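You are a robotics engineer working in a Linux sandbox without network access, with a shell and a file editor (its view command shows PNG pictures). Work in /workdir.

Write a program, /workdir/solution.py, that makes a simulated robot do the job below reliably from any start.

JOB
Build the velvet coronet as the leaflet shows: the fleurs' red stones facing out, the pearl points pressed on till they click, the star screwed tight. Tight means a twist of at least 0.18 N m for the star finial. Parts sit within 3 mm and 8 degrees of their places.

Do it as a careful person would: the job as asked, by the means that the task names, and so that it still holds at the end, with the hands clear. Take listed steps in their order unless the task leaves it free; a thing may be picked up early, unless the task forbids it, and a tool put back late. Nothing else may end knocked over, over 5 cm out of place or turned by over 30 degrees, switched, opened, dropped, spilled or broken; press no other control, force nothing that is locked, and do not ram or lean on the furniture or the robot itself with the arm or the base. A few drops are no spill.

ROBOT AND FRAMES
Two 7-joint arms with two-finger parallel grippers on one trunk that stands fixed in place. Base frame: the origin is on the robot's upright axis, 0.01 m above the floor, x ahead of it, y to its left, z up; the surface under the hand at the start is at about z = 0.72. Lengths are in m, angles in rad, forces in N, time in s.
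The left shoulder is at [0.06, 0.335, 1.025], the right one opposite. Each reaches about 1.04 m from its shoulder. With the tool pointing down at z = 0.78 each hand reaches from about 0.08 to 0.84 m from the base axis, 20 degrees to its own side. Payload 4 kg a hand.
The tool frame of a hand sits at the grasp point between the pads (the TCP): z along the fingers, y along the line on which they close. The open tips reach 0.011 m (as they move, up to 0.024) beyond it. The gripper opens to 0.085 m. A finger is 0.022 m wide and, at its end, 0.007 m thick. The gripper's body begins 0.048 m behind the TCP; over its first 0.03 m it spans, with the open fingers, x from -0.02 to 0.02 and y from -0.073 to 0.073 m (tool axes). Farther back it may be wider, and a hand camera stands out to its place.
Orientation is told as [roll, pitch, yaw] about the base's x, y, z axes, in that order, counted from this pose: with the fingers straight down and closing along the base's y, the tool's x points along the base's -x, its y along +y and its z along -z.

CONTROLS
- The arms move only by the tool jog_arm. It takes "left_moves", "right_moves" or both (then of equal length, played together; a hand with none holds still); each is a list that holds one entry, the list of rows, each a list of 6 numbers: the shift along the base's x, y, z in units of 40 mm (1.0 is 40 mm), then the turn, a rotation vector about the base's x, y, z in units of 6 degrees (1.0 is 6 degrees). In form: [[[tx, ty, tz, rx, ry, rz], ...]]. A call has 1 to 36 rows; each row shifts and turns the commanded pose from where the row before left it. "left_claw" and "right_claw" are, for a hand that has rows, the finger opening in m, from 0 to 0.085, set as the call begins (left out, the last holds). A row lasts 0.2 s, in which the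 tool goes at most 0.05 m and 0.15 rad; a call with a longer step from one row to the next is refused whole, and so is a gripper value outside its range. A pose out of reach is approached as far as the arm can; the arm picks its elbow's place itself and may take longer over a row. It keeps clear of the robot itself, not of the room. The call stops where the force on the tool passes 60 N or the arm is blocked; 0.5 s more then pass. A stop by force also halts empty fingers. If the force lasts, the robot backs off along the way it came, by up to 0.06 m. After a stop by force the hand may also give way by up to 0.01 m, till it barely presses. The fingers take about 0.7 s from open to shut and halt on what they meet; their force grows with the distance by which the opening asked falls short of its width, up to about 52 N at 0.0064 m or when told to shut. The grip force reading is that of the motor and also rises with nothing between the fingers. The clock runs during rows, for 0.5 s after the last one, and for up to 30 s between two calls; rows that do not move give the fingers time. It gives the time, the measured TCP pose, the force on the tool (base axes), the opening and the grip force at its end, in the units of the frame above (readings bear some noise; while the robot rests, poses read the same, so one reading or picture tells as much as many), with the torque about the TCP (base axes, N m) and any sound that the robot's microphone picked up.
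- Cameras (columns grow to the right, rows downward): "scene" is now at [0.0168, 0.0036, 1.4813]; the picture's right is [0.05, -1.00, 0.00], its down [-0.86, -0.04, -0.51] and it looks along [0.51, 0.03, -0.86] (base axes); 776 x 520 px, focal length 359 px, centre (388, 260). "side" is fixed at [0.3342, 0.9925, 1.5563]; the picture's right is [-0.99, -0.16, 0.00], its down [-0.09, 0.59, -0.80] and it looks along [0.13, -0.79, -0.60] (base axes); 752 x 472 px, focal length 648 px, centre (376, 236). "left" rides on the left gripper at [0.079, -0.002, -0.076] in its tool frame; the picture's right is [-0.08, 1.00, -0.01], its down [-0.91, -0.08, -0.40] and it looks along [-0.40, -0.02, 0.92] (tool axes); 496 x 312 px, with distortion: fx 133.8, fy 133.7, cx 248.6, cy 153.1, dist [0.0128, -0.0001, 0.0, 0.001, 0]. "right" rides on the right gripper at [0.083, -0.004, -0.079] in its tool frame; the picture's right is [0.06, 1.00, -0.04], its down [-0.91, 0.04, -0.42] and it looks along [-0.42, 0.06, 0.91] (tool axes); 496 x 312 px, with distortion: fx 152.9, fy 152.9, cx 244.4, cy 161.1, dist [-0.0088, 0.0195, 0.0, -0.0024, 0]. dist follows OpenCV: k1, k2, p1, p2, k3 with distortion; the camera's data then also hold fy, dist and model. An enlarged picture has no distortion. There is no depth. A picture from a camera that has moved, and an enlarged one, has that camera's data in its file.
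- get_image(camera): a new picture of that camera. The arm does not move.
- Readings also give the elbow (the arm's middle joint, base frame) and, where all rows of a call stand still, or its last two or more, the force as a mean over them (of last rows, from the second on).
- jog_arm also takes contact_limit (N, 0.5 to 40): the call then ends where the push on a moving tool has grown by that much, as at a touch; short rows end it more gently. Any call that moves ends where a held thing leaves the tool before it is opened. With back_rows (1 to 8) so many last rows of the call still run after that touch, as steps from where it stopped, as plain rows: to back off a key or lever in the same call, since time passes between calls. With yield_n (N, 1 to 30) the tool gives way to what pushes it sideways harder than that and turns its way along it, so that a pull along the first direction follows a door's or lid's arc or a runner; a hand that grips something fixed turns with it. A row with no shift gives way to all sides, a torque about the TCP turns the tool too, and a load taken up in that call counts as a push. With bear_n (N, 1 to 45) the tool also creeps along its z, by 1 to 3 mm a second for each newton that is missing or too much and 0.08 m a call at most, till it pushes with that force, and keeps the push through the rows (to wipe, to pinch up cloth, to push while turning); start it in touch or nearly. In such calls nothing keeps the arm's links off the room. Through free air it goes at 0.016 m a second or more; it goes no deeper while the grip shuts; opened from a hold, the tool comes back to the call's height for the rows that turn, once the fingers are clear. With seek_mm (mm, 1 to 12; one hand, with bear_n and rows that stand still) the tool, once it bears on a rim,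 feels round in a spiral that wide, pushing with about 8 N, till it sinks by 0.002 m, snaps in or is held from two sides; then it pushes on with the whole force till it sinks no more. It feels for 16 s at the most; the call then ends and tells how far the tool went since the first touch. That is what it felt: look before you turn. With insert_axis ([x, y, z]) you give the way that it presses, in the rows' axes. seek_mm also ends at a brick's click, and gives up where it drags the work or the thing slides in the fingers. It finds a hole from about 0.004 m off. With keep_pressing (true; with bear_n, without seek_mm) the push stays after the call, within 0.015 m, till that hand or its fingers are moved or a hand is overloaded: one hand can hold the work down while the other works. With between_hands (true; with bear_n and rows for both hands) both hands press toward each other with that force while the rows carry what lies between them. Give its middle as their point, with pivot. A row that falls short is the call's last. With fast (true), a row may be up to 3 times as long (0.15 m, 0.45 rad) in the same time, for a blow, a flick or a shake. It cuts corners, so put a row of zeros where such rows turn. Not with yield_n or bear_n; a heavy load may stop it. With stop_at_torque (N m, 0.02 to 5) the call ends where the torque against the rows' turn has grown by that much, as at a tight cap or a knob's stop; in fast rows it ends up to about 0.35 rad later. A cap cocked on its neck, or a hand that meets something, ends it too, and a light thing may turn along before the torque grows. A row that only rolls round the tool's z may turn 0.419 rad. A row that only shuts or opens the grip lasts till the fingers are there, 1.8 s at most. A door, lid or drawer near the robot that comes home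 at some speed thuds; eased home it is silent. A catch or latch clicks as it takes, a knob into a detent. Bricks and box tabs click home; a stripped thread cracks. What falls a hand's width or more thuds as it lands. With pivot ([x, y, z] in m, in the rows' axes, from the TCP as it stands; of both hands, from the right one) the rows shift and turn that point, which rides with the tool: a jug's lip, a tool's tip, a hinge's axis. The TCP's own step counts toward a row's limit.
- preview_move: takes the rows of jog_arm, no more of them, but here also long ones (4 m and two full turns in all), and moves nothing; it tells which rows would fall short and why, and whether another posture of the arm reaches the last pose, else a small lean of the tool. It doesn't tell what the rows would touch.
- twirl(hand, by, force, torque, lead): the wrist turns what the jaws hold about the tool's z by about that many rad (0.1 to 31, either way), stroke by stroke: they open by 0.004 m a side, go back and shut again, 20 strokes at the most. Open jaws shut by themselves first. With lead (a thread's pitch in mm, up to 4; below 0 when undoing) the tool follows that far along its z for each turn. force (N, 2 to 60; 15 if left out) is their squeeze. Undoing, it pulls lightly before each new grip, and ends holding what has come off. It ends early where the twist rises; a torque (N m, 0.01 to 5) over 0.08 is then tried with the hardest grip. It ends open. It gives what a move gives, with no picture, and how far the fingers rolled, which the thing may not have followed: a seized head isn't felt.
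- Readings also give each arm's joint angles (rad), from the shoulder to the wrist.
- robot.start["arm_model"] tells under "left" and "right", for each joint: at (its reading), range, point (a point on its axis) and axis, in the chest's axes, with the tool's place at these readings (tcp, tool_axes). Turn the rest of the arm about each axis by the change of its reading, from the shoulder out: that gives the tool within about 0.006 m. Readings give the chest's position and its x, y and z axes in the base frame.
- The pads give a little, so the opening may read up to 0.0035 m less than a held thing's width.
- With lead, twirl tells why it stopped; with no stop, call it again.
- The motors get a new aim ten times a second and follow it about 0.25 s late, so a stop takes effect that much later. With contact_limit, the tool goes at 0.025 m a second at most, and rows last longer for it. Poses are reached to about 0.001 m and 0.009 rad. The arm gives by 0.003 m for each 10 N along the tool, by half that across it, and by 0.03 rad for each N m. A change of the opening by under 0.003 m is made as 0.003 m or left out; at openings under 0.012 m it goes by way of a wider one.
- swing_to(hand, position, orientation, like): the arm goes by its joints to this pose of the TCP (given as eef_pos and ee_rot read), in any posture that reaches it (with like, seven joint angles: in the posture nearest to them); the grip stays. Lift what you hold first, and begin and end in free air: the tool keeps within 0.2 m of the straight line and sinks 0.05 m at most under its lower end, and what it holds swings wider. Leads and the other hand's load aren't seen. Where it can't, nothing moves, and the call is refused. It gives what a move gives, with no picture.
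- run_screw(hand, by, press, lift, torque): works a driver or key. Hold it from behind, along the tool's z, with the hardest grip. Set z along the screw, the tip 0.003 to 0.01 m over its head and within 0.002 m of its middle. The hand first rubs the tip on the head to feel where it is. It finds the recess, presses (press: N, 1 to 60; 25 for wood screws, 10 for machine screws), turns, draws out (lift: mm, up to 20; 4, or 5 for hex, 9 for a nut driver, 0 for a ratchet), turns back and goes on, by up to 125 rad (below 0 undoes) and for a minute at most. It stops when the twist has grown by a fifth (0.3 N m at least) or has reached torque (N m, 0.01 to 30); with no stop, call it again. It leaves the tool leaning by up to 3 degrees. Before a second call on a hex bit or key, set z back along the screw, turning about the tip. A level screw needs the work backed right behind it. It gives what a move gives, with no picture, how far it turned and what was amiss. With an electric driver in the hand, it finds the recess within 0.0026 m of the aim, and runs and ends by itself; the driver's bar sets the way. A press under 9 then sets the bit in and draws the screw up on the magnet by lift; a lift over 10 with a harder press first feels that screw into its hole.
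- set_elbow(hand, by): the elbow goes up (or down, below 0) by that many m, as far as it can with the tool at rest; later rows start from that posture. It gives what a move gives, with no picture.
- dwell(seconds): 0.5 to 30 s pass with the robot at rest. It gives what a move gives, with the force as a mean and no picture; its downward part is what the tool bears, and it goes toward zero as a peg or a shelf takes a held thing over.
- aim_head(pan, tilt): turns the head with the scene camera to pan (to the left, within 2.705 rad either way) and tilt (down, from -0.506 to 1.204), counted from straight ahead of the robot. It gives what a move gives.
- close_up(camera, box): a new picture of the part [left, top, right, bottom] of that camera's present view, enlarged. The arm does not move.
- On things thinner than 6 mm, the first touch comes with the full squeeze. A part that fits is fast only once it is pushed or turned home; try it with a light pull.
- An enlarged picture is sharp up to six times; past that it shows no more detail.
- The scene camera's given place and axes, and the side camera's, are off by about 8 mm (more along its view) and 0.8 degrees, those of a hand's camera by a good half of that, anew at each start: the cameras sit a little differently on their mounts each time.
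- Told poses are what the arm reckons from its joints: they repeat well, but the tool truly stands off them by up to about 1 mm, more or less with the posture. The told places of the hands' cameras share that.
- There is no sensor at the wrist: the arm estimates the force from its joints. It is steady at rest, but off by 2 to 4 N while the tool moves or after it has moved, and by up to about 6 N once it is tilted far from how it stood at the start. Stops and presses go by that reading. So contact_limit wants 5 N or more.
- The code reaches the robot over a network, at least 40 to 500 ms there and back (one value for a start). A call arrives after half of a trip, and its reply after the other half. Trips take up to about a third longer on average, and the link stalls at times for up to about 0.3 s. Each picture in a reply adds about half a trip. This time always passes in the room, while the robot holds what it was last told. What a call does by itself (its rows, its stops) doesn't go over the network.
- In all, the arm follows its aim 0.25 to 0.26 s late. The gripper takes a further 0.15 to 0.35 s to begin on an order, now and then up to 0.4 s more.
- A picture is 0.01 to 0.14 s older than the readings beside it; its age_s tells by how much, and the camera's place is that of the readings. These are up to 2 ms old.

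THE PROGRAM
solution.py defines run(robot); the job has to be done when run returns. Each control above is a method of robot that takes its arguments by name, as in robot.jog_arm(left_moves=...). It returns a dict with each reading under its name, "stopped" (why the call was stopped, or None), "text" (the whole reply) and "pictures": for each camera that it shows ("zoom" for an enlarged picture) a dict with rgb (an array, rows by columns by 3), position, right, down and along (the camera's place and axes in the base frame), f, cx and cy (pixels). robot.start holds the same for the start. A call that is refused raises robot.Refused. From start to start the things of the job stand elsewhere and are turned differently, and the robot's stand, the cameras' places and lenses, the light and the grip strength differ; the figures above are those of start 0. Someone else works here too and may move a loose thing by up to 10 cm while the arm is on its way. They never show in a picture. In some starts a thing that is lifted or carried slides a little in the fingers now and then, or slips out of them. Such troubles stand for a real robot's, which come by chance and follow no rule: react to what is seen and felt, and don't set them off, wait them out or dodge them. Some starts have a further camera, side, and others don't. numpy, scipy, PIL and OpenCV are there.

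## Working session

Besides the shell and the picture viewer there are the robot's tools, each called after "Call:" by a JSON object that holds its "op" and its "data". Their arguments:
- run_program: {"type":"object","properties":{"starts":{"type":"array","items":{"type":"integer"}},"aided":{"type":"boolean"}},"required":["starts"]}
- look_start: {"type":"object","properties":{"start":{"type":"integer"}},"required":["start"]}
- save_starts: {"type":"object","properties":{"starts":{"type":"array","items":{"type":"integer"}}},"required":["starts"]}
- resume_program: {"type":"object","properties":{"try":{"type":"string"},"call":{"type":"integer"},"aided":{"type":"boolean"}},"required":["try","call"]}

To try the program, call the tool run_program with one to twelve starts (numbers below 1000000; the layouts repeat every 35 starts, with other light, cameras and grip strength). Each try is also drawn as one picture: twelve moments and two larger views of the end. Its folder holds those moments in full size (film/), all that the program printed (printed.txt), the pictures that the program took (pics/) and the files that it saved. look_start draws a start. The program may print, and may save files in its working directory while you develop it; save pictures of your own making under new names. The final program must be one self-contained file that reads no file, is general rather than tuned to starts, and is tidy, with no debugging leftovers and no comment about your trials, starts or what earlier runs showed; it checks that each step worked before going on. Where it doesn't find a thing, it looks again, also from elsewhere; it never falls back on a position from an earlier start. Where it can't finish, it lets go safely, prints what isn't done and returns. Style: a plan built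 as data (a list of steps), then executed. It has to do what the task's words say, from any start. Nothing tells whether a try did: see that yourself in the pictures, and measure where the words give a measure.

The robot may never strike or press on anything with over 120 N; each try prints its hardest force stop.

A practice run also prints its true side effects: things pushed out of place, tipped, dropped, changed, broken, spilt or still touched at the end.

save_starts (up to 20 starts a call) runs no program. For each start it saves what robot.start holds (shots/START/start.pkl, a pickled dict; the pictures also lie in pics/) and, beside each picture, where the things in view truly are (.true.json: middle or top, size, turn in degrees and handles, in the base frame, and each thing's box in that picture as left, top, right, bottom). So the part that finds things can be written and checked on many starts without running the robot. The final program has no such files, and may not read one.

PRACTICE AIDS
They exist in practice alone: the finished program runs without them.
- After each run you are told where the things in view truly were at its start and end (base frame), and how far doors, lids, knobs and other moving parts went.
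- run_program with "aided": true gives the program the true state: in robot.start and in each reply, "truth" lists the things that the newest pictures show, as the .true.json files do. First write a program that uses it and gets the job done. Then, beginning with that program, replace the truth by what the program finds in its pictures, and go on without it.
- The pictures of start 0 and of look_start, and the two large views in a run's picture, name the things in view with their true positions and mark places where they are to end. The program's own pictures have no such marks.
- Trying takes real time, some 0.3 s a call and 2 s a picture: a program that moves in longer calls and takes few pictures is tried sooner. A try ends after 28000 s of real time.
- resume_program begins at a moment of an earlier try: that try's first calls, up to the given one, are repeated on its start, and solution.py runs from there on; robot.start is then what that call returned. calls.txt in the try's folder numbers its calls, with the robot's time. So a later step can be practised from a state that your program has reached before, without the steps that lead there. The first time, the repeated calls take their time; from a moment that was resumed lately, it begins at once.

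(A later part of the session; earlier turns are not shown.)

Call:
{"op": "run_program", "data": {"starts": [49,50,51,53,54,72,35,36,38,39,40,45], "aided": true}}

```text
start 49: the program ran to its end; ended at 799 s after 622 calls; force stops 0; side effects: coronet velvet on the floor; picture: runs/026_start49/film.png
truly, at the start (base frame, m): coronet band middle [0.466, 0.047, 0.821], turned -79.0 degrees; velvet dome middle [0.357, 0.242, 0.784], turned -79.0 degrees; silver arch middle [0.464, 0.262, 0.789], turned -79.0 degrees; gold arch middle [0.524, 0.274, 0.792], turned -79.0 degrees; gold fleur middle [0.394, -0.114, 0.778], turned 101.0 degrees; gold fleur middle [0.46, -0.101, 0.778], turned 101.0 degrees; gold fleur middle [0.527, -0.089, 0.778], turned 101.0 degrees; gold fleur middle [0.593, -0.076, 0.778], turned 101.0 degrees; gold collar middle [0.406, -0.315, 0.744], turned -96.0 degrees; blue orb middle [0.525, -0.292, 0.752], turned 11.0 degrees; pearl point middle [0.607, -0.261, 0.746], turned 23.0 degrees; pearl point middle [0.559, -0.242, 0.754], turned 113.0 degrees; pearl point middle [0.538, -0.146, 0.764], turned -79.0 degrees; pearl point middle [0.571, -0.287, 0.746], turned 53.0 degrees; star finial middle [0.676, -0.267, 0.745], turned 85.0 degrees; coronet board middle [0.466, 0.047, 0.751], turned -79.0 degrees
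truly, at the end (base frame, m): coronet band middle [0.466, 0.046, 0.821], turned -79.0 degrees; velvet dome middle [0.347, -0.286, 0.048], turned 120.0 degrees; silver arch middle [0.464, 0.262, 0.789], turned -79.0 degrees; gold arch middle [0.524, 0.274, 0.792], turned -79.0 degrees; gold fleur middle [0.509, 0.035, 0.779], turned -9.0 degrees; gold fleur middle [0.434, 0.059, 0.771], turned 167.0 degrees; gold fleur middle [0.35, 0.139, 0.752], turned -51.0 degrees; gold fleur middle [0.479, -0.025, 0.803], turned -80.0 degrees; gold collar middle [0.406, -0.315, 0.744], turned -96.0 degrees; blue orb middle [0.494, -0.29, 0.752], turned 12.0 degrees; pearl point middle [0.398, -0.037, 0.754], turned 139.0 degrees; pearl point middle [0.457, 0.007, 0.773], turned 174.0 degrees; pearl point middle [0.486, 0.011, 0.773], turned 37.0 degrees; pearl point middle [0.343, 0.082, 0.754], turned -168.0 degrees; star finial middle [0.676, -0.267, 0.745], turned 85.0 degrees; coronet board middle [0.466, 0.047, 0.751], turned -79.0 degrees
truly, parts that move: teal mailer front wall turns from 90 (shut) to 0 (open) degrees: 0 at the start, 0 to 0 on the way, 0 at the end
Not done: the fleur at 0 degrees, the fleur at 90 degrees, the fleur at 180 degrees, the fleur at 270 degrees, the pearl point at 45 degrees, the pearl point at 135 degrees, the pearl point at 225 degrees, the pearl point at 315 degrees, the dome, the silver arch, the gold arch, the collar, the orb, the star.
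real 1212 wait 1010 cpu 132 calls 622 pics 271

start 50: the program ran to its end; ended at 1344 s after 709 calls; force stops 0; side effects: none; picture: runs/026_start50/film.png
truly, at the start (base frame, m): coronet band middle [0.572, -0.02, 0.813], turned -93.0 degrees; velvet dome middle [0.513, 0.196, 0.776], turned -93.0 degrees; silver arch middle [0.621, 0.19, 0.781], turned -93.0 degrees; gold arch middle [0.638, 0.283, 0.784], turned -3.0 degrees; gold fleur middle [0.461, -0.133, 0.769], turned 103.0 degrees; gold fleur middle [0.529, -0.162, 0.77], turned 87.0 degrees; gold fleur middle [0.597, -0.166, 0.77], turned 87.0 degrees; gold fleur middle [0.665, -0.17, 0.77], turned 87.0 degrees; gold collar middle [0.416, -0.294, 0.744], turned 159.0 degrees; blue orb middle [0.556, -0.285, 0.753], turned -93.0 degrees; pearl point middle [0.481, -0.361, 0.738], turned -107.0 degrees; pearl point middle [0.492, -0.331, 0.743], turned -64.0 degrees; pearl point middle [0.439, -0.218, 0.746], turned 35.0 degrees; pearl point middle [0.648, -0.35, 0.738], turned -125.0 degrees; star finial middle [0.618, -0.388, 0.737], turned 56.0 degrees; coronet board middle [0.572, -0.02, 0.743], turned -93.0 degrees
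truly, at the end (base frame, m): coronet band middle [0.571, -0.02, 0.813], turned -94.0 degrees; velvet dome middle [0.718, 0.02, 0.768], turned 179.0 degrees; silver arch middle [0.621, 0.19, 0.781], turned -93.0 degrees; gold arch middle [0.638, 0.283, 0.784], turned -3.0 degrees; gold fleur middle [0.567, -0.091, 0.795], turned -93.0 degrees; gold fleur middle [0.54, -0.021, 0.763], turned 170.0 degrees; gold fleur middle [0.526, 0.013, 0.788], turned 85.0 degrees; gold fleur middle [0.583, -0.007, 0.788], turned -11.0 degrees; gold collar middle [0.416, -0.294, 0.744], turned 159.0 degrees; blue orb middle [0.556, -0.285, 0.753], turned -93.0 degrees; pearl point middle [0.429, -0.346, 0.738], turned -106.0 degrees; pearl point middle [0.525, 0.085, 0.746], turned -101.0 degrees; pearl point middle [0.534, -0.13, 0.746], turned 13.0 degrees; pearl point middle [0.581, -0.035, 0.775], turned 92.0 degrees; star finial middle [0.618, -0.388, 0.737], turned 56.0 degrees; coronet board middle [0.572, -0.02, 0.743], turned -93.0 degrees
Not done: the fleur at 0 degrees, the fleur at 90 degrees, the fleur at 180 degrees, the fleur at 270 degrees, the pearl point at 45 degrees, the pearl point at 135 degrees, the pearl point at 225 degrees, the pearl point at 315 degrees, the dome, the silver arch, the gold arch, the collar, the orb, the star.
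real 1865 wait 1562 cpu 227 calls 709 pics 293

start 51: the program ran to its end; ended at 801 s after 613 calls; force stops 0; side effects: none; picture: runs/026_start51/film.png
truly, at the start (base frame, m): coronet band middle [0.461, 0.037, 0.818], turned -96.0 degrees; velvet dome middle [0.411, 0.264, 0.78], turned -96.0 degrees; silver arch middle [0.523, 0.252, 0.785], turned -96.0 degrees; gold arch middle [0.587, 0.246, 0.788], turned -96.0 degrees; gold fleur middle [0.351, -0.082, 0.773], turned 84.0 degrees; gold fleur middle [0.41, -0.109, 0.774], turned 84.0 degrees; gold fleur middle [0.48, -0.117, 0.774], turned 84.0 degrees; gold fleur middle [0.55, -0.124, 0.774], turned 84.0 degrees; gold collar middle [0.348, -0.23, 0.747], turned -96.0 degrees; blue orb middle [0.431, -0.239, 0.755], turned -96.0 degrees; pearl point middle [0.299, -0.239, 0.748], turned 173.0 degrees; pearl point middle [0.336, -0.305, 0.74], turned 122.0 degrees; pearl point middle [0.473, -0.177, 0.759], turned -96.0 degrees; pearl point middle [0.561, -0.305, 0.745], turned -62.0 degrees; star finial middle [0.425, -0.31, 0.739], turned 62.0 degrees; coronet board middle [0.461, 0.037, 0.745], turned -96.0 degrees
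truly, at the end (base frame, m): coronet band middle [0.461, 0.037, 0.818], turned -96.0 degrees; velvet dome middle [0.461, 0.037, 0.861], turned -1.0 degrees; silver arch middle [0.523, 0.252, 0.785], turned -96.0 degrees; gold arch middle [0.587, 0.246, 0.788], turned -96.0 degrees; gold fleur middle [0.454, -0.038, 0.799], turned -96.0 degrees; gold fleur middle [0.349, 0.049, 0.751], turned 1.0 degrees; gold fleur middle [0.495, 0.018, 0.792], turned 80.0 degrees; gold fleur middle [0.463, 0.075, 0.792], turned -6.0 degrees; gold collar middle [0.348, -0.23, 0.747], turned -96.0 degrees; blue orb middle [0.431, -0.239, 0.755], turned -96.0 degrees; pearl point middle [0.403, 0.081, 0.8], turned 54.0 degrees; pearl point middle [0.431, -0.001, 0.768], turned -66.0 degrees; pearl point middle [0.471, 0.029, 0.768], turned 150.0 degrees; pearl point middle [0.416, 0.153, 0.748], turned 73.0 degrees; star finial middle [0.425, -0.31, 0.739], turned 62.0 degrees; coronet leaflet middle [0.738, -0.014, 0.865], turned -91.0 degrees
Not done: the fleur at 0 degrees, the fleur at 90 degrees, the fleur at 180 degrees, the fleur at 270 degrees, the pearl point at 45 degrees, the pearl point at 135 degrees, the pearl point at 225 degrees, the pearl point at 315 degrees, the dome, the silver arch, the gold arch, the collar, the orb, the star.
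real 1185 wait 1008 cpu 118 calls 613 pics 268

start 53: the program ran to its end; ended at 631 s after 448 calls; force stops 0; side effects: none; picture: runs/026_start53/film.png
truly, at the start (base frame, m): coronet band middle [0.588, 0.018, 0.817], turned -80.0 degrees; velvet dome middle [0.482, 0.217, 0.779], turned -80.0 degrees; silver arch middle [0.59, 0.236, 0.784], turned -80.0 degrees; gold arch middle [0.696, 0.333, 0.778], turned 130.0 degrees; gold fleur middle [0.511, -0.144, 0.773], turned 100.0 degrees; gold fleur middle [0.579, -0.132, 0.773], turned 100.0 degrees; gold fleur middle [0.646, -0.121, 0.773], turned 100.0 degrees; gold fleur middle [0.714, -0.109, 0.773], turned 100.0 degrees; gold collar middle [0.553, -0.261, 0.747], turned -80.0 degrees; blue orb middle [0.665, -0.287, 0.755], turned -42.0 degrees; pearl point middle [0.508, -0.218, 0.759], turned -108.0 degrees; pearl point middle [0.502, -0.19, 0.749], turned -167.0 degrees; pearl point middle [0.53, -0.34, 0.74], turned 66.0 degrees; pearl point middle [0.78, -0.3, 0.74], turned -119.0 degrees; star finial middle [0.713, -0.234, 0.761], turned -80.0 degrees; coronet board middle [0.588, 0.018, 0.745], turned -80.0 degrees
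truly, at the end (base frame, m): coronet band middle [0.589, 0.019, 0.817], turned -80.0 degrees; velvet dome middle [0.611, -0.106, 0.798], turned -112.0 degrees; silver arch middle [0.591, 0.236, 0.784], turned -80.0 degrees; gold arch middle [0.696, 0.333, 0.778], turned 130.0 degrees; gold fleur middle [0.66, 0.031, 0.798], turned 10.0 degrees; gold fleur middle [0.601, -0.053, 0.798], turned -80.0 degrees; gold fleur middle [0.577, 0.09, 0.798], turned 100.0 degrees; gold fleur middle [0.517, 0.007, 0.798], turned -170.0 degrees; gold collar middle [0.555, -0.261, 0.747], turned -80.0 degrees; blue orb middle [0.666, -0.287, 0.755], turned -42.0 degrees; pearl point middle [0.647, -0.023, 0.801], turned -66.0 degrees; pearl point middle [0.63, 0.077, 0.801], turned 85.0 degrees; pearl point middle [0.53, 0.06, 0.801], turned 0.0 degrees; pearl point middle [0.548, -0.04, 0.801], turned -89.0 degrees; star finial middle [0.714, -0.234, 0.761], turned -80.0 degrees; coronet board middle [0.589, 0.018, 0.745], turned -80.0 degrees
Not done: the fleur at 0 degrees, the fleur at 90 degrees, the fleur at 180 degrees, the fleur at 270 degrees, the pearl point at 45 degrees, the pearl point at 135 degrees, the pearl point at 225 degrees, the pearl point at 315 degrees, the dome, the silver arch, the gold arch, the collar, the orb, the star.
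real 1042 wait 864 cpu 112 calls 448 pics 142

start 54: the program ran to its end; ended at 710 s after 504 calls; force stops 0; side effects: none; picture: runs/026_start54/film.png
truly, at the start (base frame, m): coronet band middle [0.458, -0.071, 0.822], turned -89.0 degrees; velvet dome middle [0.382, 0.143, 0.784], turned -89.0 degrees; silver arch middle [0.493, 0.145, 0.789], turned -89.0 degrees; gold arch middle [0.591, 0.201, 0.787], turned 177.0 degrees; gold fleur middle [0.365, -0.191, 0.777], turned 76.0 degrees; gold fleur middle [0.426, -0.219, 0.778], turned 91.0 degrees; gold fleur middle [0.494, -0.217, 0.778], turned 91.0 degrees; gold fleur middle [0.563, -0.216, 0.778], turned 91.0 degrees; gold collar middle [0.342, -0.395, 0.749], turned -36.0 degrees; blue orb middle [0.425, -0.387, 0.76], turned -151.0 degrees; pearl point middle [0.484, -0.407, 0.745], turned -89.0 degrees; pearl point middle [0.528, -0.41, 0.745], turned 150.0 degrees; pearl point middle [0.495, -0.276, 0.764], turned -89.0 degrees; pearl point middle [0.564, -0.275, 0.764], turned -89.0 degrees; star finial middle [0.586, -0.409, 0.744], turned 53.0 degrees; coronet board middle [0.458, -0.071, 0.75], turned -89.0 degrees
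truly, at the end (base frame, m): coronet band middle [0.458, -0.071, 0.822], turned -89.0 degrees; velvet dome middle [0.459, -0.071, 0.803], turned -68.0 degrees; silver arch middle [0.615, 0.01, 0.753], turned 84.0 degrees; gold arch middle [0.474, 0.019, 0.766], turned 171.0 degrees; gold fleur middle [0.532, -0.069, 0.803], turned 3.0 degrees; gold fleur middle [0.461, -0.144, 0.803], turned -88.0 degrees; gold fleur middle [0.385, -0.073, 0.803], turned -179.0 degrees; gold fleur middle [0.457, 0.002, 0.803], turned 92.0 degrees; gold collar middle [0.342, -0.395, 0.749], turned -37.0 degrees; blue orb middle [0.425, -0.387, 0.76], turned -151.0 degrees; pearl point middle [0.409, -0.123, 0.806], turned 59.0 degrees; pearl point middle [0.406, -0.022, 0.806], turned 17.0 degrees; pearl point middle [0.51, -0.121, 0.806], turned 169.0 degrees; pearl point middle [0.508, -0.019, 0.806], turned 87.0 degrees; star finial middle [0.586, -0.409, 0.744], turned 53.0 degrees; coronet board middle [0.458, -0.071, 0.75], turned -89.0 degrees
truly, parts that move: teal mailer left inner wall turns from 90 (shut) to 0 (open) degrees: -0 at the start, -0 to -0 on the way, -0 at the end
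Not done: the fleur at 0 degrees, the fleur at 90 degrees, the fleur at 180 degrees, the fleur at 270 degrees, the pearl point at 45 degrees, the pearl point at 135 degrees, the pearl point at 225 degrees, the pearl point at 315 degrees, the dome, the silver arch, the gold arch, the collar, the orb, the star.
real 1164 wait 983 cpu 112 calls 504 pics 167

start 72: the program ran to its end; ended at 740 s after 531 calls; force stops 0; side effects: none; picture: runs/026_start72/film.png
truly, at the start (base frame, m): coronet band middle [0.487, 0.019, 0.823], turned -94.0 degrees; velvet dome middle [0.451, 0.331, 0.784], turned 126.0 degrees; silver arch middle [0.542, 0.236, 0.789], turned -94.0 degrees; gold arch middle [0.605, 0.232, 0.792], turned -94.0 degrees; gold fleur middle [0.372, -0.105, 0.777], turned 76.0 degrees; gold fleur middle [0.442, -0.129, 0.778], turned 86.0 degrees; gold fleur middle [0.512, -0.133, 0.778], turned 86.0 degrees; gold fleur middle [0.582, -0.138, 0.778], turned 86.0 degrees; gold collar middle [0.356, -0.248, 0.751], turned -55.0 degrees; blue orb middle [0.538, -0.29, 0.76], turned 44.0 degrees; pearl point middle [0.491, -0.28, 0.753], turned 75.0 degrees; pearl point middle [0.478, -0.317, 0.748], turned -94.0 degrees; pearl point middle [0.508, -0.194, 0.764], turned -94.0 degrees; pearl point middle [0.6, -0.296, 0.753], turned -55.0 degrees; star finial middle [0.622, -0.318, 0.744], turned -85.0 degrees; coronet board middle [0.487, 0.019, 0.75], turned -94.0 degrees
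truly, at the end (base frame, m): coronet band middle [0.488, 0.024, 0.823], turned -93.0 degrees; velvet dome middle [0.487, 0.023, 0.804], turned -70.0 degrees; silver arch middle [0.442, 0.027, 0.815], turned 83.0 degrees; gold arch middle [0.459, 0.087, 0.799], turned -179.0 degrees; gold fleur middle [0.484, -0.051, 0.804], turned -93.0 degrees; gold fleur middle [0.491, 0.099, 0.804], turned 86.0 degrees; gold fleur middle [0.562, 0.02, 0.804], turned -3.0 degrees; gold fleur middle [0.412, 0.026, 0.804], turned 177.0 degrees; gold collar middle [0.356, -0.248, 0.751], turned -55.0 degrees; blue orb middle [0.538, -0.29, 0.76], turned 44.0 degrees; pearl point middle [0.439, 0.078, 0.807], turned -52.0 degrees; pearl point middle [0.542, 0.073, 0.807], turned 161.0 degrees; pearl point middle [0.537, -0.031, 0.807], turned -55.0 degrees; pearl point middle [0.433, -0.025, 0.807], turned -123.0 degrees; star finial middle [0.622, -0.318, 0.744], turned -85.0 degrees; coronet board middle [0.487, 0.019, 0.75], turned -94.0 degrees
truly, parts that move: teal mailer left inner wall turns from 90 (shut) to 0 (open) degrees: -0 at the start, -0 to -0 on the way, -0 at the end
Not done: the fleur at 0 degrees, the fleur at 90 degrees, the fleur at 180 degrees, the fleur at 270 degrees, the pearl point at 45 degrees, the pearl point at 135 degrees, the pearl point at 225 degrees, the pearl point at 315 degrees, the dome, the silver arch, the gold arch, the collar, the orb, the star.
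real 1301 wait 1097 cpu 138 calls 531 pics 173

start 35: the program ran to its end; ended at 1207 s after 690 calls; force stops 0; side effects: none; picture: runs/026_start35/film.png
truly, at the start (base frame, m): coronet band middle [0.476, 0.056, 0.803], turned -101.0 degrees; velvet dome middle [0.447, 0.278, 0.765], turned -101.0 degrees; silver arch middle [0.554, 0.257, 0.77], turned -101.0 degrees; gold arch middle [0.614, 0.245, 0.773], turned -101.0 degrees; gold fleur middle [0.348, -0.066, 0.759], turned 82.0 degrees; gold fleur middle [0.415, -0.08, 0.759], turned 79.0 degrees; gold fleur middle [0.481, -0.093, 0.759], turned 79.0 degrees; gold fleur middle [0.548, -0.106, 0.759], turned 79.0 degrees; gold collar middle [0.295, -0.234, 0.73], turned 134.0 degrees; blue orb middle [0.425, -0.205, 0.742], turned -101.0 degrees; pearl point middle [0.347, -0.111, 0.735], turned 94.0 degrees; pearl point middle [0.403, -0.137, 0.745], turned -101.0 degrees; pearl point middle [0.421, -0.256, 0.732], turned -103.0 degrees; pearl point middle [0.537, -0.163, 0.745], turned -101.0 degrees; star finial middle [0.469, -0.326, 0.726], turned -119.0 degrees; coronet board middle [0.476, 0.056, 0.732], turned -101.0 degrees
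truly, at the end (base frame, m): coronet band middle [0.476, 0.056, 0.803], turned -102.0 degrees; velvet dome middle [0.476, 0.056, 0.784], turned -130.0 degrees; silver arch middle [0.477, 0.056, 0.789], turned -102.0 degrees; gold arch middle [0.476, 0.057, 0.792], turned -11.0 degrees; gold fleur middle [0.547, 0.042, 0.784], turned -12.0 degrees; gold fleur middle [0.49, 0.124, 0.784], turned -102.0 degrees; gold fleur middle [0.462, -0.015, 0.784], turned -102.0 degrees; gold fleur middle [0.405, 0.071, 0.784], turned 164.0 degrees; gold collar middle [0.371, 0.033, 0.733], turned -93.0 degrees; blue orb middle [0.366, -0.105, 0.744], turned 38.0 degrees; pearl point middle [0.437, 0.115, 0.787], turned -177.0 degrees; pearl point middle [0.535, 0.095, 0.787], turned 74.0 degrees; pearl point middle [0.417, 0.017, 0.787], turned 16.0 degrees; pearl point middle [0.515, -0.003, 0.787], turned 52.0 degrees; star finial middle [0.478, 0.077, 0.849], turned -102.0 degrees; coronet board middle [0.476, 0.056, 0.732], turned -101.0 degrees
truly, parts that move: teal mailer left outer wall turns from 90 (shut) to 0 (open) degrees: -0 at the start, -0 to -0 on the way, -0 at the end; teal mailer left inner wall turns from 90 (shut) to 0 (open) degrees: -0 at the start, -0 to -0 on the way, -0 at the end
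Not done: the fleur at 0 degrees, the fleur at 90 degrees, the fleur at 180 degrees, the fleur at 270 degrees, the pearl point at 45 degrees, the pearl point at 135 degrees, the pearl point at 225 degrees, the pearl point at 315 degrees, the dome, the silver arch, the gold arch, the collar, the orb, the star.
real 1928 wait 1589 cpu 252 calls 690 pics 242

start 36: the program ran to its end; ended at 1068 s after 625 calls; force stops 0; side effects: coronet star was dropped, not set down; picture: runs/026_start36/film.png
truly, at the start (base frame, m): coronet band middle [0.554, 0.046, 0.814], turned -80.0 degrees; velvet dome middle [0.448, 0.243, 0.777], turned -80.0 degrees; silver arch middle [0.555, 0.262, 0.782], turned -80.0 degrees; gold arch middle [0.615, 0.272, 0.785], turned -80.0 degrees; gold fleur middle [0.472, -0.094, 0.77], turned 92.0 degrees; gold fleur middle [0.545, -0.103, 0.771], turned 100.0 degrees; gold fleur middle [0.612, -0.091, 0.771], turned 100.0 degrees; gold fleur middle [0.679, -0.08, 0.771], turned 100.0 degrees; gold collar middle [0.492, -0.201, 0.745], turned -161.0 degrees; blue orb middle [0.662, -0.279, 0.745], turned 12.0 degrees; pearl point middle [0.479, -0.304, 0.739], turned 14.0 degrees; pearl point middle [0.446, -0.194, 0.744], turned -169.0 degrees; pearl point middle [0.622, -0.149, 0.757], turned -80.0 degrees; pearl point middle [0.608, -0.291, 0.739], turned -169.0 degrees; star finial middle [0.725, -0.246, 0.743], turned -166.0 degrees; coronet board middle [0.554, 0.046, 0.744], turned -80.0 degrees
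truly, at the end (base frame, m): coronet band middle [0.551, 0.044, 0.814], turned -80.0 degrees; velvet dome middle [0.551, 0.044, 0.796], turned -110.0 degrees; silver arch middle [0.551, 0.043, 0.801], turned 101.0 degrees; gold arch middle [0.551, 0.044, 0.804], turned 11.0 degrees; gold fleur middle [0.564, -0.027, 0.796], turned -79.0 degrees; gold fleur middle [0.539, 0.115, 0.796], turned 96.0 degrees; gold fleur middle [0.623, 0.056, 0.796], turned 9.0 degrees; gold fleur middle [0.48, 0.031, 0.796], turned -169.0 degrees; gold collar middle [0.593, 0.005, 0.774], turned -140.0 degrees; blue orb middle [0.606, 0.086, 0.793], turned 44.0 degrees; pearl point middle [0.511, -0.015, 0.799], turned -65.0 degrees; pearl point middle [0.493, 0.084, 0.799], turned -38.0 degrees; pearl point middle [0.61, 0.003, 0.799], turned -154.0 degrees; pearl point middle [0.592, 0.102, 0.799], turned -155.0 degrees; star finial middle [0.481, 0.146, 0.746], turned 43.0 degrees; coronet board middle [0.554, 0.046, 0.744], turned -80.0 degrees
Not done: the fleur at 0 degrees, the fleur at 90 degrees, the fleur at 180 degrees, the fleur at 270 degrees, the pearl point at 45 degrees, the pearl point at 135 degrees, the pearl point at 225 degrees, the pearl point at 315 degrees, the dome, the silver arch, the gold arch, the collar, the orb, the star.
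real 1677 wait 1453 cpu 144 calls 625 pics 218

start 38: the program ran to its end; ended at 961 s after 669 calls; force stops 0; side effects: none; picture: runs/026_start38/film.png
truly, at the start (base frame, m): coronet band middle [0.45, 0.024, 0.815], turned -94.0 degrees; velvet dome middle [0.396, 0.24, 0.778], turned -94.0 degrees; silver arch middle [0.504, 0.232, 0.783], turned -94.0 degrees; gold arch middle [0.565, 0.227, 0.786], turned -94.0 degrees; gold fleur middle [0.348, -0.093, 0.771], turned 86.0 degrees; gold fleur middle [0.405, -0.117, 0.772], turned 86.0 degrees; gold fleur middle [0.473, -0.122, 0.772], turned 86.0 degrees; gold fleur middle [0.54, -0.128, 0.772], turned 86.0 degrees; gold collar middle [0.319, -0.233, 0.746], turned 33.0 degrees; blue orb middle [0.347, -0.318, 0.746], turned -141.0 degrees; pearl point middle [0.313, -0.142, 0.748], turned 25.0 degrees; pearl point middle [0.419, -0.28, 0.748], turned 176.0 degrees; pearl point middle [0.416, -0.322, 0.74], turned -24.0 degrees; pearl point middle [0.471, -0.331, 0.74], turned -138.0 degrees; star finial middle [0.54, -0.326, 0.739], turned 14.0 degrees; coronet board middle [0.45, 0.024, 0.745], turned -94.0 degrees
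truly, at the end (base frame, m): coronet band middle [0.45, 0.024, 0.815], turned -95.0 degrees; velvet dome middle [0.451, 0.025, 0.797], turned -180.0 degrees; silver arch middle [0.451, 0.024, 0.802], turned 85.0 degrees; gold arch middle [0.45, 0.024, 0.805], turned 176.0 degrees; gold fleur middle [0.444, -0.048, 0.797], turned -94.0 degrees; gold fleur middle [0.522, 0.018, 0.797], turned -5.0 degrees; gold fleur middle [0.379, 0.03, 0.797], turned 175.0 degrees; gold fleur middle [0.456, 0.096, 0.797], turned 85.0 degrees; gold collar middle [0.399, -0.059, 0.746], turned 116.0 degrees; blue orb middle [0.467, -0.2, 0.757], turned 99.0 degrees; pearl point middle [0.397, -0.022, 0.8], turned -19.0 degrees; pearl point middle [0.405, 0.078, 0.8], turned -62.0 degrees; pearl point middle [0.496, -0.03, 0.8], turned -94.0 degrees; pearl point middle [0.504, 0.07, 0.8], turned 159.0 degrees; star finial middle [0.353, 0.169, 0.755], turned 125.0 degrees; coronet board middle [0.45, 0.024, 0.745], turned -94.0 degrees
Not done: the fleur at 0 degrees, the fleur at 90 degrees, the fleur at 180 degrees, the fleur at 270 degrees, the pearl point at 45 degrees, the pearl point at 135 degrees, the pearl point at 225 degrees, the pearl point at 315 degrees, the dome, the silver arch, the gold arch, the collar, the orb, the star.
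real 1623 wait 1381 cpu 170 calls 669 pics 228

start 39: the program ran to its end; ended at 1021 s after 672 calls; force stops 0; side effects: coronet orb on the floor; picture: runs/026_start39/film.png
truly, at the start (base frame, m): coronet band middle [0.577, 0.05, 0.808], turned -76.0 degrees; velvet dome middle [0.452, 0.247, 0.769], turned -76.0 degrees; silver arch middle [0.562, 0.274, 0.774], turned -76.0 degrees; gold arch middle [0.624, 0.289, 0.777], turned -76.0 degrees; gold fleur middle [0.522, -0.135, 0.762], turned 112.0 degrees; gold fleur middle [0.579, -0.104, 0.763], turned 104.0 degrees; gold fleur middle [0.648, -0.087, 0.763], turned 104.0 degrees; gold fleur middle [0.716, -0.07, 0.763], turned 104.0 degrees; gold collar middle [0.563, -0.239, 0.736], turned -76.0 degrees; blue orb middle [0.602, -0.267, 0.745], turned -110.0 degrees; pearl point middle [0.53, -0.187, 0.748], turned -25.0 degrees; pearl point middle [0.538, -0.276, 0.738], turned 159.0 degrees; pearl point middle [0.507, -0.222, 0.738], turned -180.0 degrees; pearl point middle [0.745, -0.23, 0.738], turned -120.0 degrees; star finial middle [0.765, -0.267, 0.728], turned -62.0 degrees; coronet board middle [0.577, 0.05, 0.734], turned -76.0 degrees
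truly, at the end (base frame, m): coronet band middle [0.577, 0.05, 0.808], turned -76.0 degrees; velvet dome middle [0.576, 0.05, 0.789], turned -92.0 degrees; silver arch middle [0.577, 0.05, 0.794], turned -76.0 degrees; gold arch middle [0.577, 0.05, 0.797], turned 14.0 degrees; gold fleur middle [0.595, -0.023, 0.788], turned -76.0 degrees; gold fleur middle [0.65, 0.068, 0.788], turned 14.0 degrees; gold fleur middle [0.559, 0.124, 0.788], turned 102.0 degrees; gold fleur middle [0.504, 0.032, 0.788], turned -165.0 degrees; gold collar middle [0.56, -0.009, 0.766], turned 171.0 degrees; blue orb middle [-1.546, 0.559, 0.008], turned -62.0 degrees; pearl point middle [0.64, 0.012, 0.792], turned 58.0 degrees; pearl point middle [0.615, 0.113, 0.792], turned -60.0 degrees; pearl point middle [0.514, 0.088, 0.792], turned 179.0 degrees; pearl point middle [0.539, -0.013, 0.792], turned 91.0 degrees; star finial middle [0.499, 0.124, 0.737], turned -94.0 degrees; coronet board middle [0.577, 0.05, 0.734], turned -76.0 degrees
Not done: the fleur at 0 degrees, the fleur at 90 degrees, the fleur at 180 degrees, the fleur at 270 degrees, the pearl point at 45 degrees, the pearl point at 135 degrees, the pearl point at 225 degrees, the pearl point at 315 degrees, the dome, the silver arch, the gold arch, the collar, the orb, the star.
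real 1575 wait 1366 cpu 151 calls 672 pics 236

start 40: the program ran to its end; ended at 1328 s after 813 calls; force stops 0; side effects: coronet star was dropped, not set down; picture: runs/026_start40/film.png
truly, at the start (base frame, m): coronet band middle [0.535, 0.011, 0.813], turned -95.0 degrees; velvet dome middle [0.479, 0.239, 0.774], turned -95.0 degrees; silver arch middle [0.592, 0.23, 0.779], turned -95.0 degrees; gold arch middle [0.603, 0.319, 0.782], turned 174.0 degrees; gold fleur middle [0.416, -0.132, 0.768], turned 85.0 degrees; gold fleur middle [0.488, -0.138, 0.768], turned 85.0 degrees; gold fleur middle [0.559, -0.143, 0.768], turned 85.0 degrees; gold fleur middle [0.63, -0.149, 0.768], turned 85.0 degrees; gold collar middle [0.477, -0.301, 0.74], turned -94.0 degrees; blue orb middle [0.391, -0.265, 0.749], turned 62.0 degrees; pearl point middle [0.434, -0.292, 0.742], turned 20.0 degrees; pearl point middle [0.393, -0.18, 0.742], turned 39.0 degrees; pearl point middle [0.542, -0.343, 0.733], turned -68.0 degrees; pearl point middle [0.647, -0.303, 0.742], turned 147.0 degrees; star finial middle [0.602, -0.302, 0.742], turned 129.0 degrees; coronet board middle [0.535, 0.011, 0.739], turned -95.0 degrees
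truly, at the end (base frame, m): coronet band middle [0.535, 0.011, 0.813], turned -94.0 degrees; velvet dome middle [0.536, 0.011, 0.794], turned 164.0 degrees; silver arch middle [0.536, 0.011, 0.799], turned -94.0 degrees; gold arch middle [0.535, 0.011, 0.802], turned 176.0 degrees; gold fleur middle [0.53, -0.065, 0.793], turned -94.0 degrees; gold fleur middle [0.541, 0.087, 0.793], turned 86.0 degrees; gold fleur middle [0.611, 0.006, 0.793], turned -4.0 degrees; gold fleur middle [0.46, 0.017, 0.793], turned 176.0 degrees; gold collar middle [0.403, 0.139, 0.74], turned 50.0 degrees; blue orb middle [0.5, -0.046, 0.793], turned -163.0 degrees; pearl point middle [0.479, -0.037, 0.797], turned 159.0 degrees; pearl point middle [0.487, 0.067, 0.797], turned 179.0 degrees; pearl point middle [0.584, -0.045, 0.797], turned 98.0 degrees; pearl point middle [0.591, 0.06, 0.797], turned -139.0 degrees; star finial middle [0.652, 0.133, 0.742], turned -6.0 degrees; coronet board middle [0.535, 0.011, 0.739], turned -95.0 degrees
Not done: the fleur at 0 degrees, the fleur at 90 degrees, the fleur at 180 degrees, the fleur at 270 degrees, the pearl point at 45 degrees, the pearl point at 135 degrees, the pearl point at 225 degrees, the pearl point at 315 degrees, the dome, the silver arch, the gold arch, the collar, the orb, the star.
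real 2124 wait 1865 cpu 201 calls 813 pics 245

start 45: the program ran to its end; ended at 957 s after 656 calls; force stops 0; side effects: coronet collar was dropped, not set down; picture: runs/026_start45/film.png
truly, at the start (base frame, m): coronet band middle [0.453, 0.159, 0.805], turned -77.0 degrees; velvet dome middle [0.335, 0.35, 0.768], turned -77.0 degrees; silver arch middle [0.441, 0.375, 0.772], turned -77.0 degrees; gold arch middle [0.502, 0.39, 0.775], turned -77.0 degrees; gold fleur middle [0.377, 0.018, 0.76], turned 96.0 degrees; gold fleur middle [0.454, 0.009, 0.761], turned 103.0 degrees; gold fleur middle [0.52, 0.025, 0.761], turned 103.0 degrees; gold fleur middle [0.587, 0.04, 0.761], turned 103.0 degrees; gold collar middle [0.413, -0.197, 0.727], turned 163.0 degrees; blue orb middle [0.596, -0.151, 0.735], turned -128.0 degrees; pearl point middle [0.482, -0.181, 0.729], turned 29.0 degrees; pearl point middle [0.528, -0.172, 0.729], turned -130.0 degrees; pearl point middle [0.534, -0.032, 0.747], turned -77.0 degrees; pearl point middle [0.6, -0.017, 0.747], turned -77.0 degrees; star finial middle [0.669, -0.098, 0.73], turned -164.0 degrees; coronet leaflet middle [0.72, 0.221, 0.855], turned -76.0 degrees
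truly, at the end (base frame, m): coronet band middle [0.456, 0.158, 0.805], turned -77.0 degrees; velvet dome middle [0.456, 0.158, 0.787], turned -15.0 degrees; silver arch middle [0.456, 0.158, 0.791], turned 103.0 degrees; gold arch middle [0.455, 0.158, 0.794], turned 14.0 degrees; gold fleur middle [0.529, 0.176, 0.786], turned 13.0 degrees; gold fleur middle [0.439, 0.229, 0.786], turned 103.0 degrees; gold fleur middle [0.385, 0.142, 0.786], turned -166.0 degrees; gold fleur middle [0.472, 0.088, 0.786], turned -77.0 degrees; gold collar middle [0.609, 0.193, 0.727], turned 50.0 degrees; blue orb middle [0.703, -0.071, 0.735], turned 164.0 degrees; pearl point middle [0.418, 0.098, 0.789], turned 179.0 degrees; pearl point middle [0.395, 0.196, 0.789], turned 152.0 degrees; pearl point middle [0.493, 0.219, 0.789], turned 67.0 degrees; pearl point middle [0.516, 0.121, 0.789], turned -119.0 degrees; star finial middle [0.52, 0.15, 0.784], turned -10.0 degrees; coronet board middle [0.454, 0.158, 0.734], turned -77.0 degrees
Not done: the fleur at 0 degrees, the fleur at 90 degrees, the fleur at 180 degrees, the fleur at 270 degrees, the pearl point at 45 degrees, the pearl point at 135 degrees, the pearl point at 225 degrees, the pearl point at 315 degrees, the dome, the silver arch, the gold arch, the collar, the orb, the star.
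real 1523 wait 1292 cpu 155 calls 656 pics 219
```

```bash
cd /workdir; for s in 49 50 51 53 54 72 35 36 38 39 40 45; do echo -n "$s: "; grep DROP runs/026_start$s/trace.txt | sed 's/.*DROP //; s/ point//; s/from r [0-9]* -> //' | awk '!s[$0]++' | tr '\n' '|'; echo; done; grep "TROUBLE\|inplace False\|passed\|blocked\|swing" runs/026_*/trace.txt | sed 's/runs.026_start//; s/.trace.txt//' | cut -c1-110; sed -n '/STEP the fleur at 90/,/STEP the fleur at 180/p' runs/026_start35/trace.txt | cut -c1-170
```

```text
49: fleur r 45 az 64 z 32 tilt 67|fleur r 73 az -0 z 56 tilt 0|fleur r 44 az 65 z 32 tilt 67|fleur r 37 az -123 z 24 tilt 90|fleur r 72 az -1 z 56 tilt 0|fleur r 44 az 63 z 32 tilt 67|fleur r 37 az -121 z 24 tilt 90|fleur r 73 az -1 z 56 tilt 0|pearl r 39 az 12 z 26 tilt 88|pearl r 41 az -23 z 26 tilt 88|pearl r 41 az 19 z 26 tilt 88|pearl r 41 az -24 z 26 tilt 88|pearl r 41 az 18 z 26 tilt 88|pearl r 129 az -117 z 7 tilt 88|pearl r 109 az -50 z 7 tilt 88|dome r 355 az -30 z -702 tilt 140|
50: fleur r 72 az -0 z 56 tilt 0|fleur r 18 az 141 z 49 tilt 0|fleur r 56 az -123 z 49 tilt 0|fleur r 31 az -84 z 24 tilt 90|fleur r 18 az 140 z 49 tilt 0|pearl r 18 az 36 z 36 tilt 0|pearl r 115 az -153 z 7 tilt 88|pearl r 18 az 37 z 36 tilt 0|pearl r 114 az -153 z 7 tilt 88|pearl r 117 az -15 z 7 tilt 88|pearl r 19 az 37 z 36 tilt 0|dome r 153 az 109 z 29 tilt 153|
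51: fleur r 72 az 1 z 56 tilt 0|fleur r 37 az -177 z 49 tilt 0|fleur r 36 az 66 z 49 tilt 0|fleur r 37 az -178 z 49 tilt 0|fleur r 108 az -90 z 10 tilt 106|pearl r 13 az 58 z 26 tilt 88|pearl r 71 az -121 z 57 tilt 0|pearl r 12 az 59 z 26 tilt 88|pearl r 12 az 57 z 26 tilt 88|pearl r 120 az -153 z 7 tilt 88|pearl r 47 az -32 z 26 tilt 88|pearl r 12 az 58 z 26 tilt 88|pearl r 120 az -152 z 7 tilt 88|dome r 0 az 106 z 116 tilt 1|
53: dome r 126 az 1 z 56 tilt 72|
54: silver arch r 174 az 116 z 7 tilt 79|gold arch r 90 az 169 z 20 tilt 100|
72: silver arch r 25 az -87 z 71 tilt 10|gold arch r 67 az -153 z 52 tilt 32|
35: collar r 108 az -66 z 5 tilt 0|orb r 195 az -22 z 16 tilt 112|star r 20 az -173 z 121 tilt 7|
36: collar r 57 az 37 z 34 tilt 111|orb r 69 az 117 z 53 tilt 0|star r 125 az -156 z 6 tilt 100|
38: collar r 98 az -27 z 5 tilt 0|orb r 207 az 3 z 16 tilt 68|star r 176 az -141 z 14 tilt 72|
39: collar r 57 az -31 z 35 tilt 96|orb r 2102 az -117 z -696 tilt 68|star r 104 az -148 z 6 tilt 100|
40: collar r 176 az -130 z 5 tilt 0|orb r 64 az -28 z 55 tilt 48|star r 162 az 140 z 7 tilt 100|
45: collar r 156 az 89 z -3 tilt 0|orb r 336 az 34 z 5 tilt 0|star r 65 az 69 z 54 tilt 55|
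35:[65] TROUBLE the part has slipped out of the fingers
35:[100]  inplace False 0.26 (-0.9 0.0 0.0 2.0 -1.9 11.7) e(0.5 -0.2 -0.5) t0/0
35:[187]  inplace False 0.13 (0.5 -2.3 -0.5 2.1 -0.0 -2.3) e(-0.1 3.3 -0.5) t0/0
38:[268] TROUBLE the pearl point is not where it seemed to be
39:[426] TROUBLE the part has slipped out of the fingers
39:[569] TROUBLE the part has slipped out of the fingers
40:[210]   ! jog_arm the arm was blocked snap
40:[327] TROUBLE the pearl point at 225 degrees has not gone in
40:[359] TROUBLE the pearl point at 225 degrees has not gone in
40:[670] TROUBLE the part has slipped out of the fingers
45:[338] TROUBLE the right hand has no free way
45:[340] TROUBLE the right hand has not reached its goal
45:[342] TROUBLE the right hand has not reached its goal
45:[344] TROUBLE the right hand has not reached its goal
45:[354] TROUBLE the left hand has not reached its goal
45:[356] TROUBLE the left hand has not reached its goal
45:[358] TROUBLE the left hand has not reached its goal
50:[456] TROUBLE the fingers have not got hold of the part
50:[462] TROUBLE the pearl point is not where it seemed to be
50:[571] TROUBLE there is no room to grip the pearl point
53:[133] TROUBLE the part has slipped out of the fingers
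53:[234]   ! jog_arm the arm was blocked snap
72:[453] TROUBLE the left hand has not reached its goal
72:[455] TROUBLE the left hand has not reached its goal
[116] STEP the fleur at 90 degrees clock 235.40
[124]  inspect fleur (146.1 -102.1 30.9) 0.47 e(-0.1 0.2 0.5) t0/0
[124]  inspect pearl point (188.1 -94.6 7.1) 0.61 e(0.1 0.6 0.7) t88/88
[127]  confirm (-0.2 -0.4 -0.3 -0.5 -0.8 0.9) 0.39 low 0.80 e(-0.3 -0.2 0.1) t1/0
[127]  close_in left fit tilt30 w4 open18 cost 2.5
[129]  gripped 4.70 (-0.2 -0.4 0.0 -0.0 0.1 -0.1)
[138]  aim (1.2 0.1 2.7 -0.3 -3.4 0.3) band (0.1 -0.1 -0.4) e(-0.7 0.0 1.1) t0/0 part e(0.1 -0.4 -0.4) t3/1
[138]  insert left fit tilt28 w4 open18 cost 1.1
[140]   ! jog_arm touch 
[140]  inserted (-0.5 0.2 0.7 -0.2 0.1 -0.1) F (0.6 -0.3 0.3)
[145]  inplace True 0.31 (-0.4 -0.6 0.6 0.8 1.1 -0.1) e(0.6 0.2 -0.5) t0/0
[145] STEP the fleur at 180 degrees clock 309.10
```

```bash
cd /workdir && sed -n '1,/STEP the fleur at 270/p' runs/026_start35/trace.txt | grep -v "^\[1[2-4][0-9]\]" | cut -c1-170; sed -n '/^\[33[0-9]\]/,/^\[37[0-9]\]/p' runs/026_start45/trace.txt | cut -c1-200 | head -50
```

```text
[53] bearings k 99.83 e(-0.5 0.3 1.1) t0/0 table (398.7 109.4 -2.3)
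[53] survey fl:146,-33 fl:146,35 fl:147,-102 fl:146,103 pe:317,6 pe:188,-94 pe:203,-34 pe:203,102 do:-213,-71 si:-212,38 go:-212,99 co:322,-121 or:266,2 st:378,69
[53] STEP the fleur at 0 degrees clock 86.10
[59]  inspect fleur (146.3 102.0 29.2) 0.30 e(0.5 1.2 -1.2) t5/0
[62]  confirm (-0.4 0.3 1.9 0.9 4.4 -0.3) 0.35 low 1.41 e(0.1 1.5 0.7) t1/0
[62]  close_in right fit tilt25 w4 open18 cost 2.4
[64]  gripped 4.70 (-0.1 0.0 -0.7 -0.1 -0.1 0.1)
[65]   ! jog_arm the held thing left the tool 
[65] TROUBLE the part has slipped out of the fingers
[65] STEP the fleur at 0 degrees clock 132.50
[73] survey fl:146,-33 fl:146,35 fl:147,-102 fl:151,-41 pe:317,6 pe:188,-94 pe:203,-34 pe:203,102 do:-213,-71 si:-212,38 go:-212,99 co:322,-121 or:266,2 st:378,69
[79]  inspect fleur (146.1 33.7 30.3) 0.55 e(0.4 1.4 -0.1) t0/0
[82]  confirm (-0.2 -0.2 0.3 0.1 0.4 0.1) 0.32 low 0.89 e(0.2 1.2 0.2) t0/0
[82]  close_in right fit tilt30 w4 open18 cost 2.5
[84]  gripped 4.70 (-0.3 0.0 0.0 0.1 -0.2 0.1)
[93]  aim (0.7 0.0 -0.7 1.1 0.7 -0.8) band (0.0 0.1 -0.1) e(-0.4 0.3 1.1) t0/0 part e(-1.3 0.2 -0.1) t2/1
[93]  insert right fit tilt30 w4 open18 cost 1.1
[95]   ! jog_arm touch 
[95]  inserted (-1.4 -0.4 -0.7 0.1 -0.2 -0.0) F (-0.5 0.4 1.1)
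[100]  inplace False 0.26 (-0.9 0.0 0.0 2.0 -1.9 11.7) e(0.5 -0.2 -0.5) t0/0
[110] survey fl:146,-33 fl:147,-102 fl:151,-41 pe:317,6 pe:188,-94 pe:203,-34 pe:203,102 do:-213,-71 si:-212,38 go:-212,99 co:322,-121 or:266,2 st:378,69
[116]  inplace True 0.33 (-0.5 -0.2 0.9 0.1 0.6 -0.9) e(-0.0 -0.4 -0.5) t0/0
[116] STEP the fleur at 90 degrees clock 235.40
[153]  inspect fleur (145.7 -32.3 28.5) 0.43 e(0.8 -2.6 -1.9) t2/0
[153]  inspect fleur  0.00 LOST
[158]  confirm (0.4 0.8 1.1 1.3 -6.3 2.3) 0.15 low -0.65 e(1.3 -1.9 -0.9) t9/0
[158]  close_in right fit tilt28 w4 open18 cost 2.4
[160]  gripped 4.70 (-0.4 -0.1 0.8 -0.1 0.1 0.3)
[170]  aim (-1.6 1.3 -0.3 -2.1 -8.0 -0.5) band (-0.0 -0.1 0.4) e(0.3 0.9 1.1) t0/0 part e(0.3 4.3 0.2) t8/9
[180]  aim (0.0 0.0 0.0 0.0 0.0 0.0) band (-0.0 0.0 -0.3) e(0.3 1.0 1.1) t0/0 part e(-0.3 3.9 -0.0) t0/1
[180]  insert right fit tilt28 w4 open18 cost 1.1
[182]   ! jog_arm touch 
[182]  inserted (-0.3 -0.0 -0.3 -0.0 0.1 0.2) F (-0.4 1.3 0.9)
[187]  inplace False 0.13 (0.5 -2.3 -0.5 2.1 -0.0 -2.3) e(-0.1 3.3 -0.5) t0/0
[197] survey fl:146,102 pe:317,6 pe:188,-95 pe:203,-34 pe:203,102 do:-213,-71 si:-212,38 go:-212,99 co:322,-121 or:266,2 st:378,69
[203]  inplace True 0.30 (0.1 0.1 0.3 0.3 0.2 -1.0) e(0.1 3.5 -0.5) t0/0
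[203] STEP the fleur at 270 degrees clock 435.20
[331]  inspect dome (-213.5 -71.4 38.1) 0.58 e(0.3 0.3 -0.1) t0/0
[334]  confirm (-0.0 0.1 -0.3 -0.1 0.2 0.0) 0.55 low 0.47 e(0.3 0.4 -0.3) t0/0
[334]  close_in right fit tilt15 w17 open31 cost 1.5
[336]  gripped 16.80 (0.4 -0.9 -0.2 -0.0 0.0 0.1)
[338]   ! jog_arm touch (hand on the other arm)  right hand out of reach, approached as far as the arm can: row 7 (row 7: joint 4 at its end (1 is at the shoulder); short by 0.019 m and 0.0 rad)
[338] TROUBLE the right hand has no free way
[338] STEP the dome clock 555.70
[340] TROUBLE the right hand has not reached its goal
[340] STEP the dome clock 560.00
[340]  laying right shift tilt15 w17 open31 cost 3.0 (-160.0 -60.0 38.1)
[342] TROUBLE the right hand has not reached its goal
[342] STEP the dome clock 567.20
[342]  laying right shift tilt15 w17 open31 cost 3.0 (-160.0 -60.0 38.1)
[344] TROUBLE the right hand has not reached its goal
[344] STEP the dome clock 569.20
[344]  laying right shift tilt15 w17 open31 cost 3.0 (-160.0 -60.0 38.1)
[354] TROUBLE the left hand has not reached its goal
[354] STEP the dome clock 584.70
[356] TROUBLE the left hand has not reached its goal
[356] STEP the dome clock 586.10
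[358] TROUBLE the left hand has not reached its goal
[358] STEP the dome clock 587.30
[364]  inspect dome (-164.1 -58.7 38.0) 0.53 e(0.0 0.2 -0.2) t0/0
[367]  confirm (-0.1 -0.0 -0.2 0.1 -0.0 0.0) 0.56 low 0.58 e(-0.0 0.1 -0.4) t0/0
[367]  close_in left fit tilt0 w17 open31 cost 1.5
[369]  gripped 16.80 (0.1 0.9 0.2 -0.1 -0.3 0.2)
[378]  aim (-0.4 -0.1 -0.1 0.1 -0.2 -0.1) band (0.3 -0.1 -0.1) e(-0.2 0.7 0.8) t0/0 part e(0.0 0.0 0.2) t0/0
```

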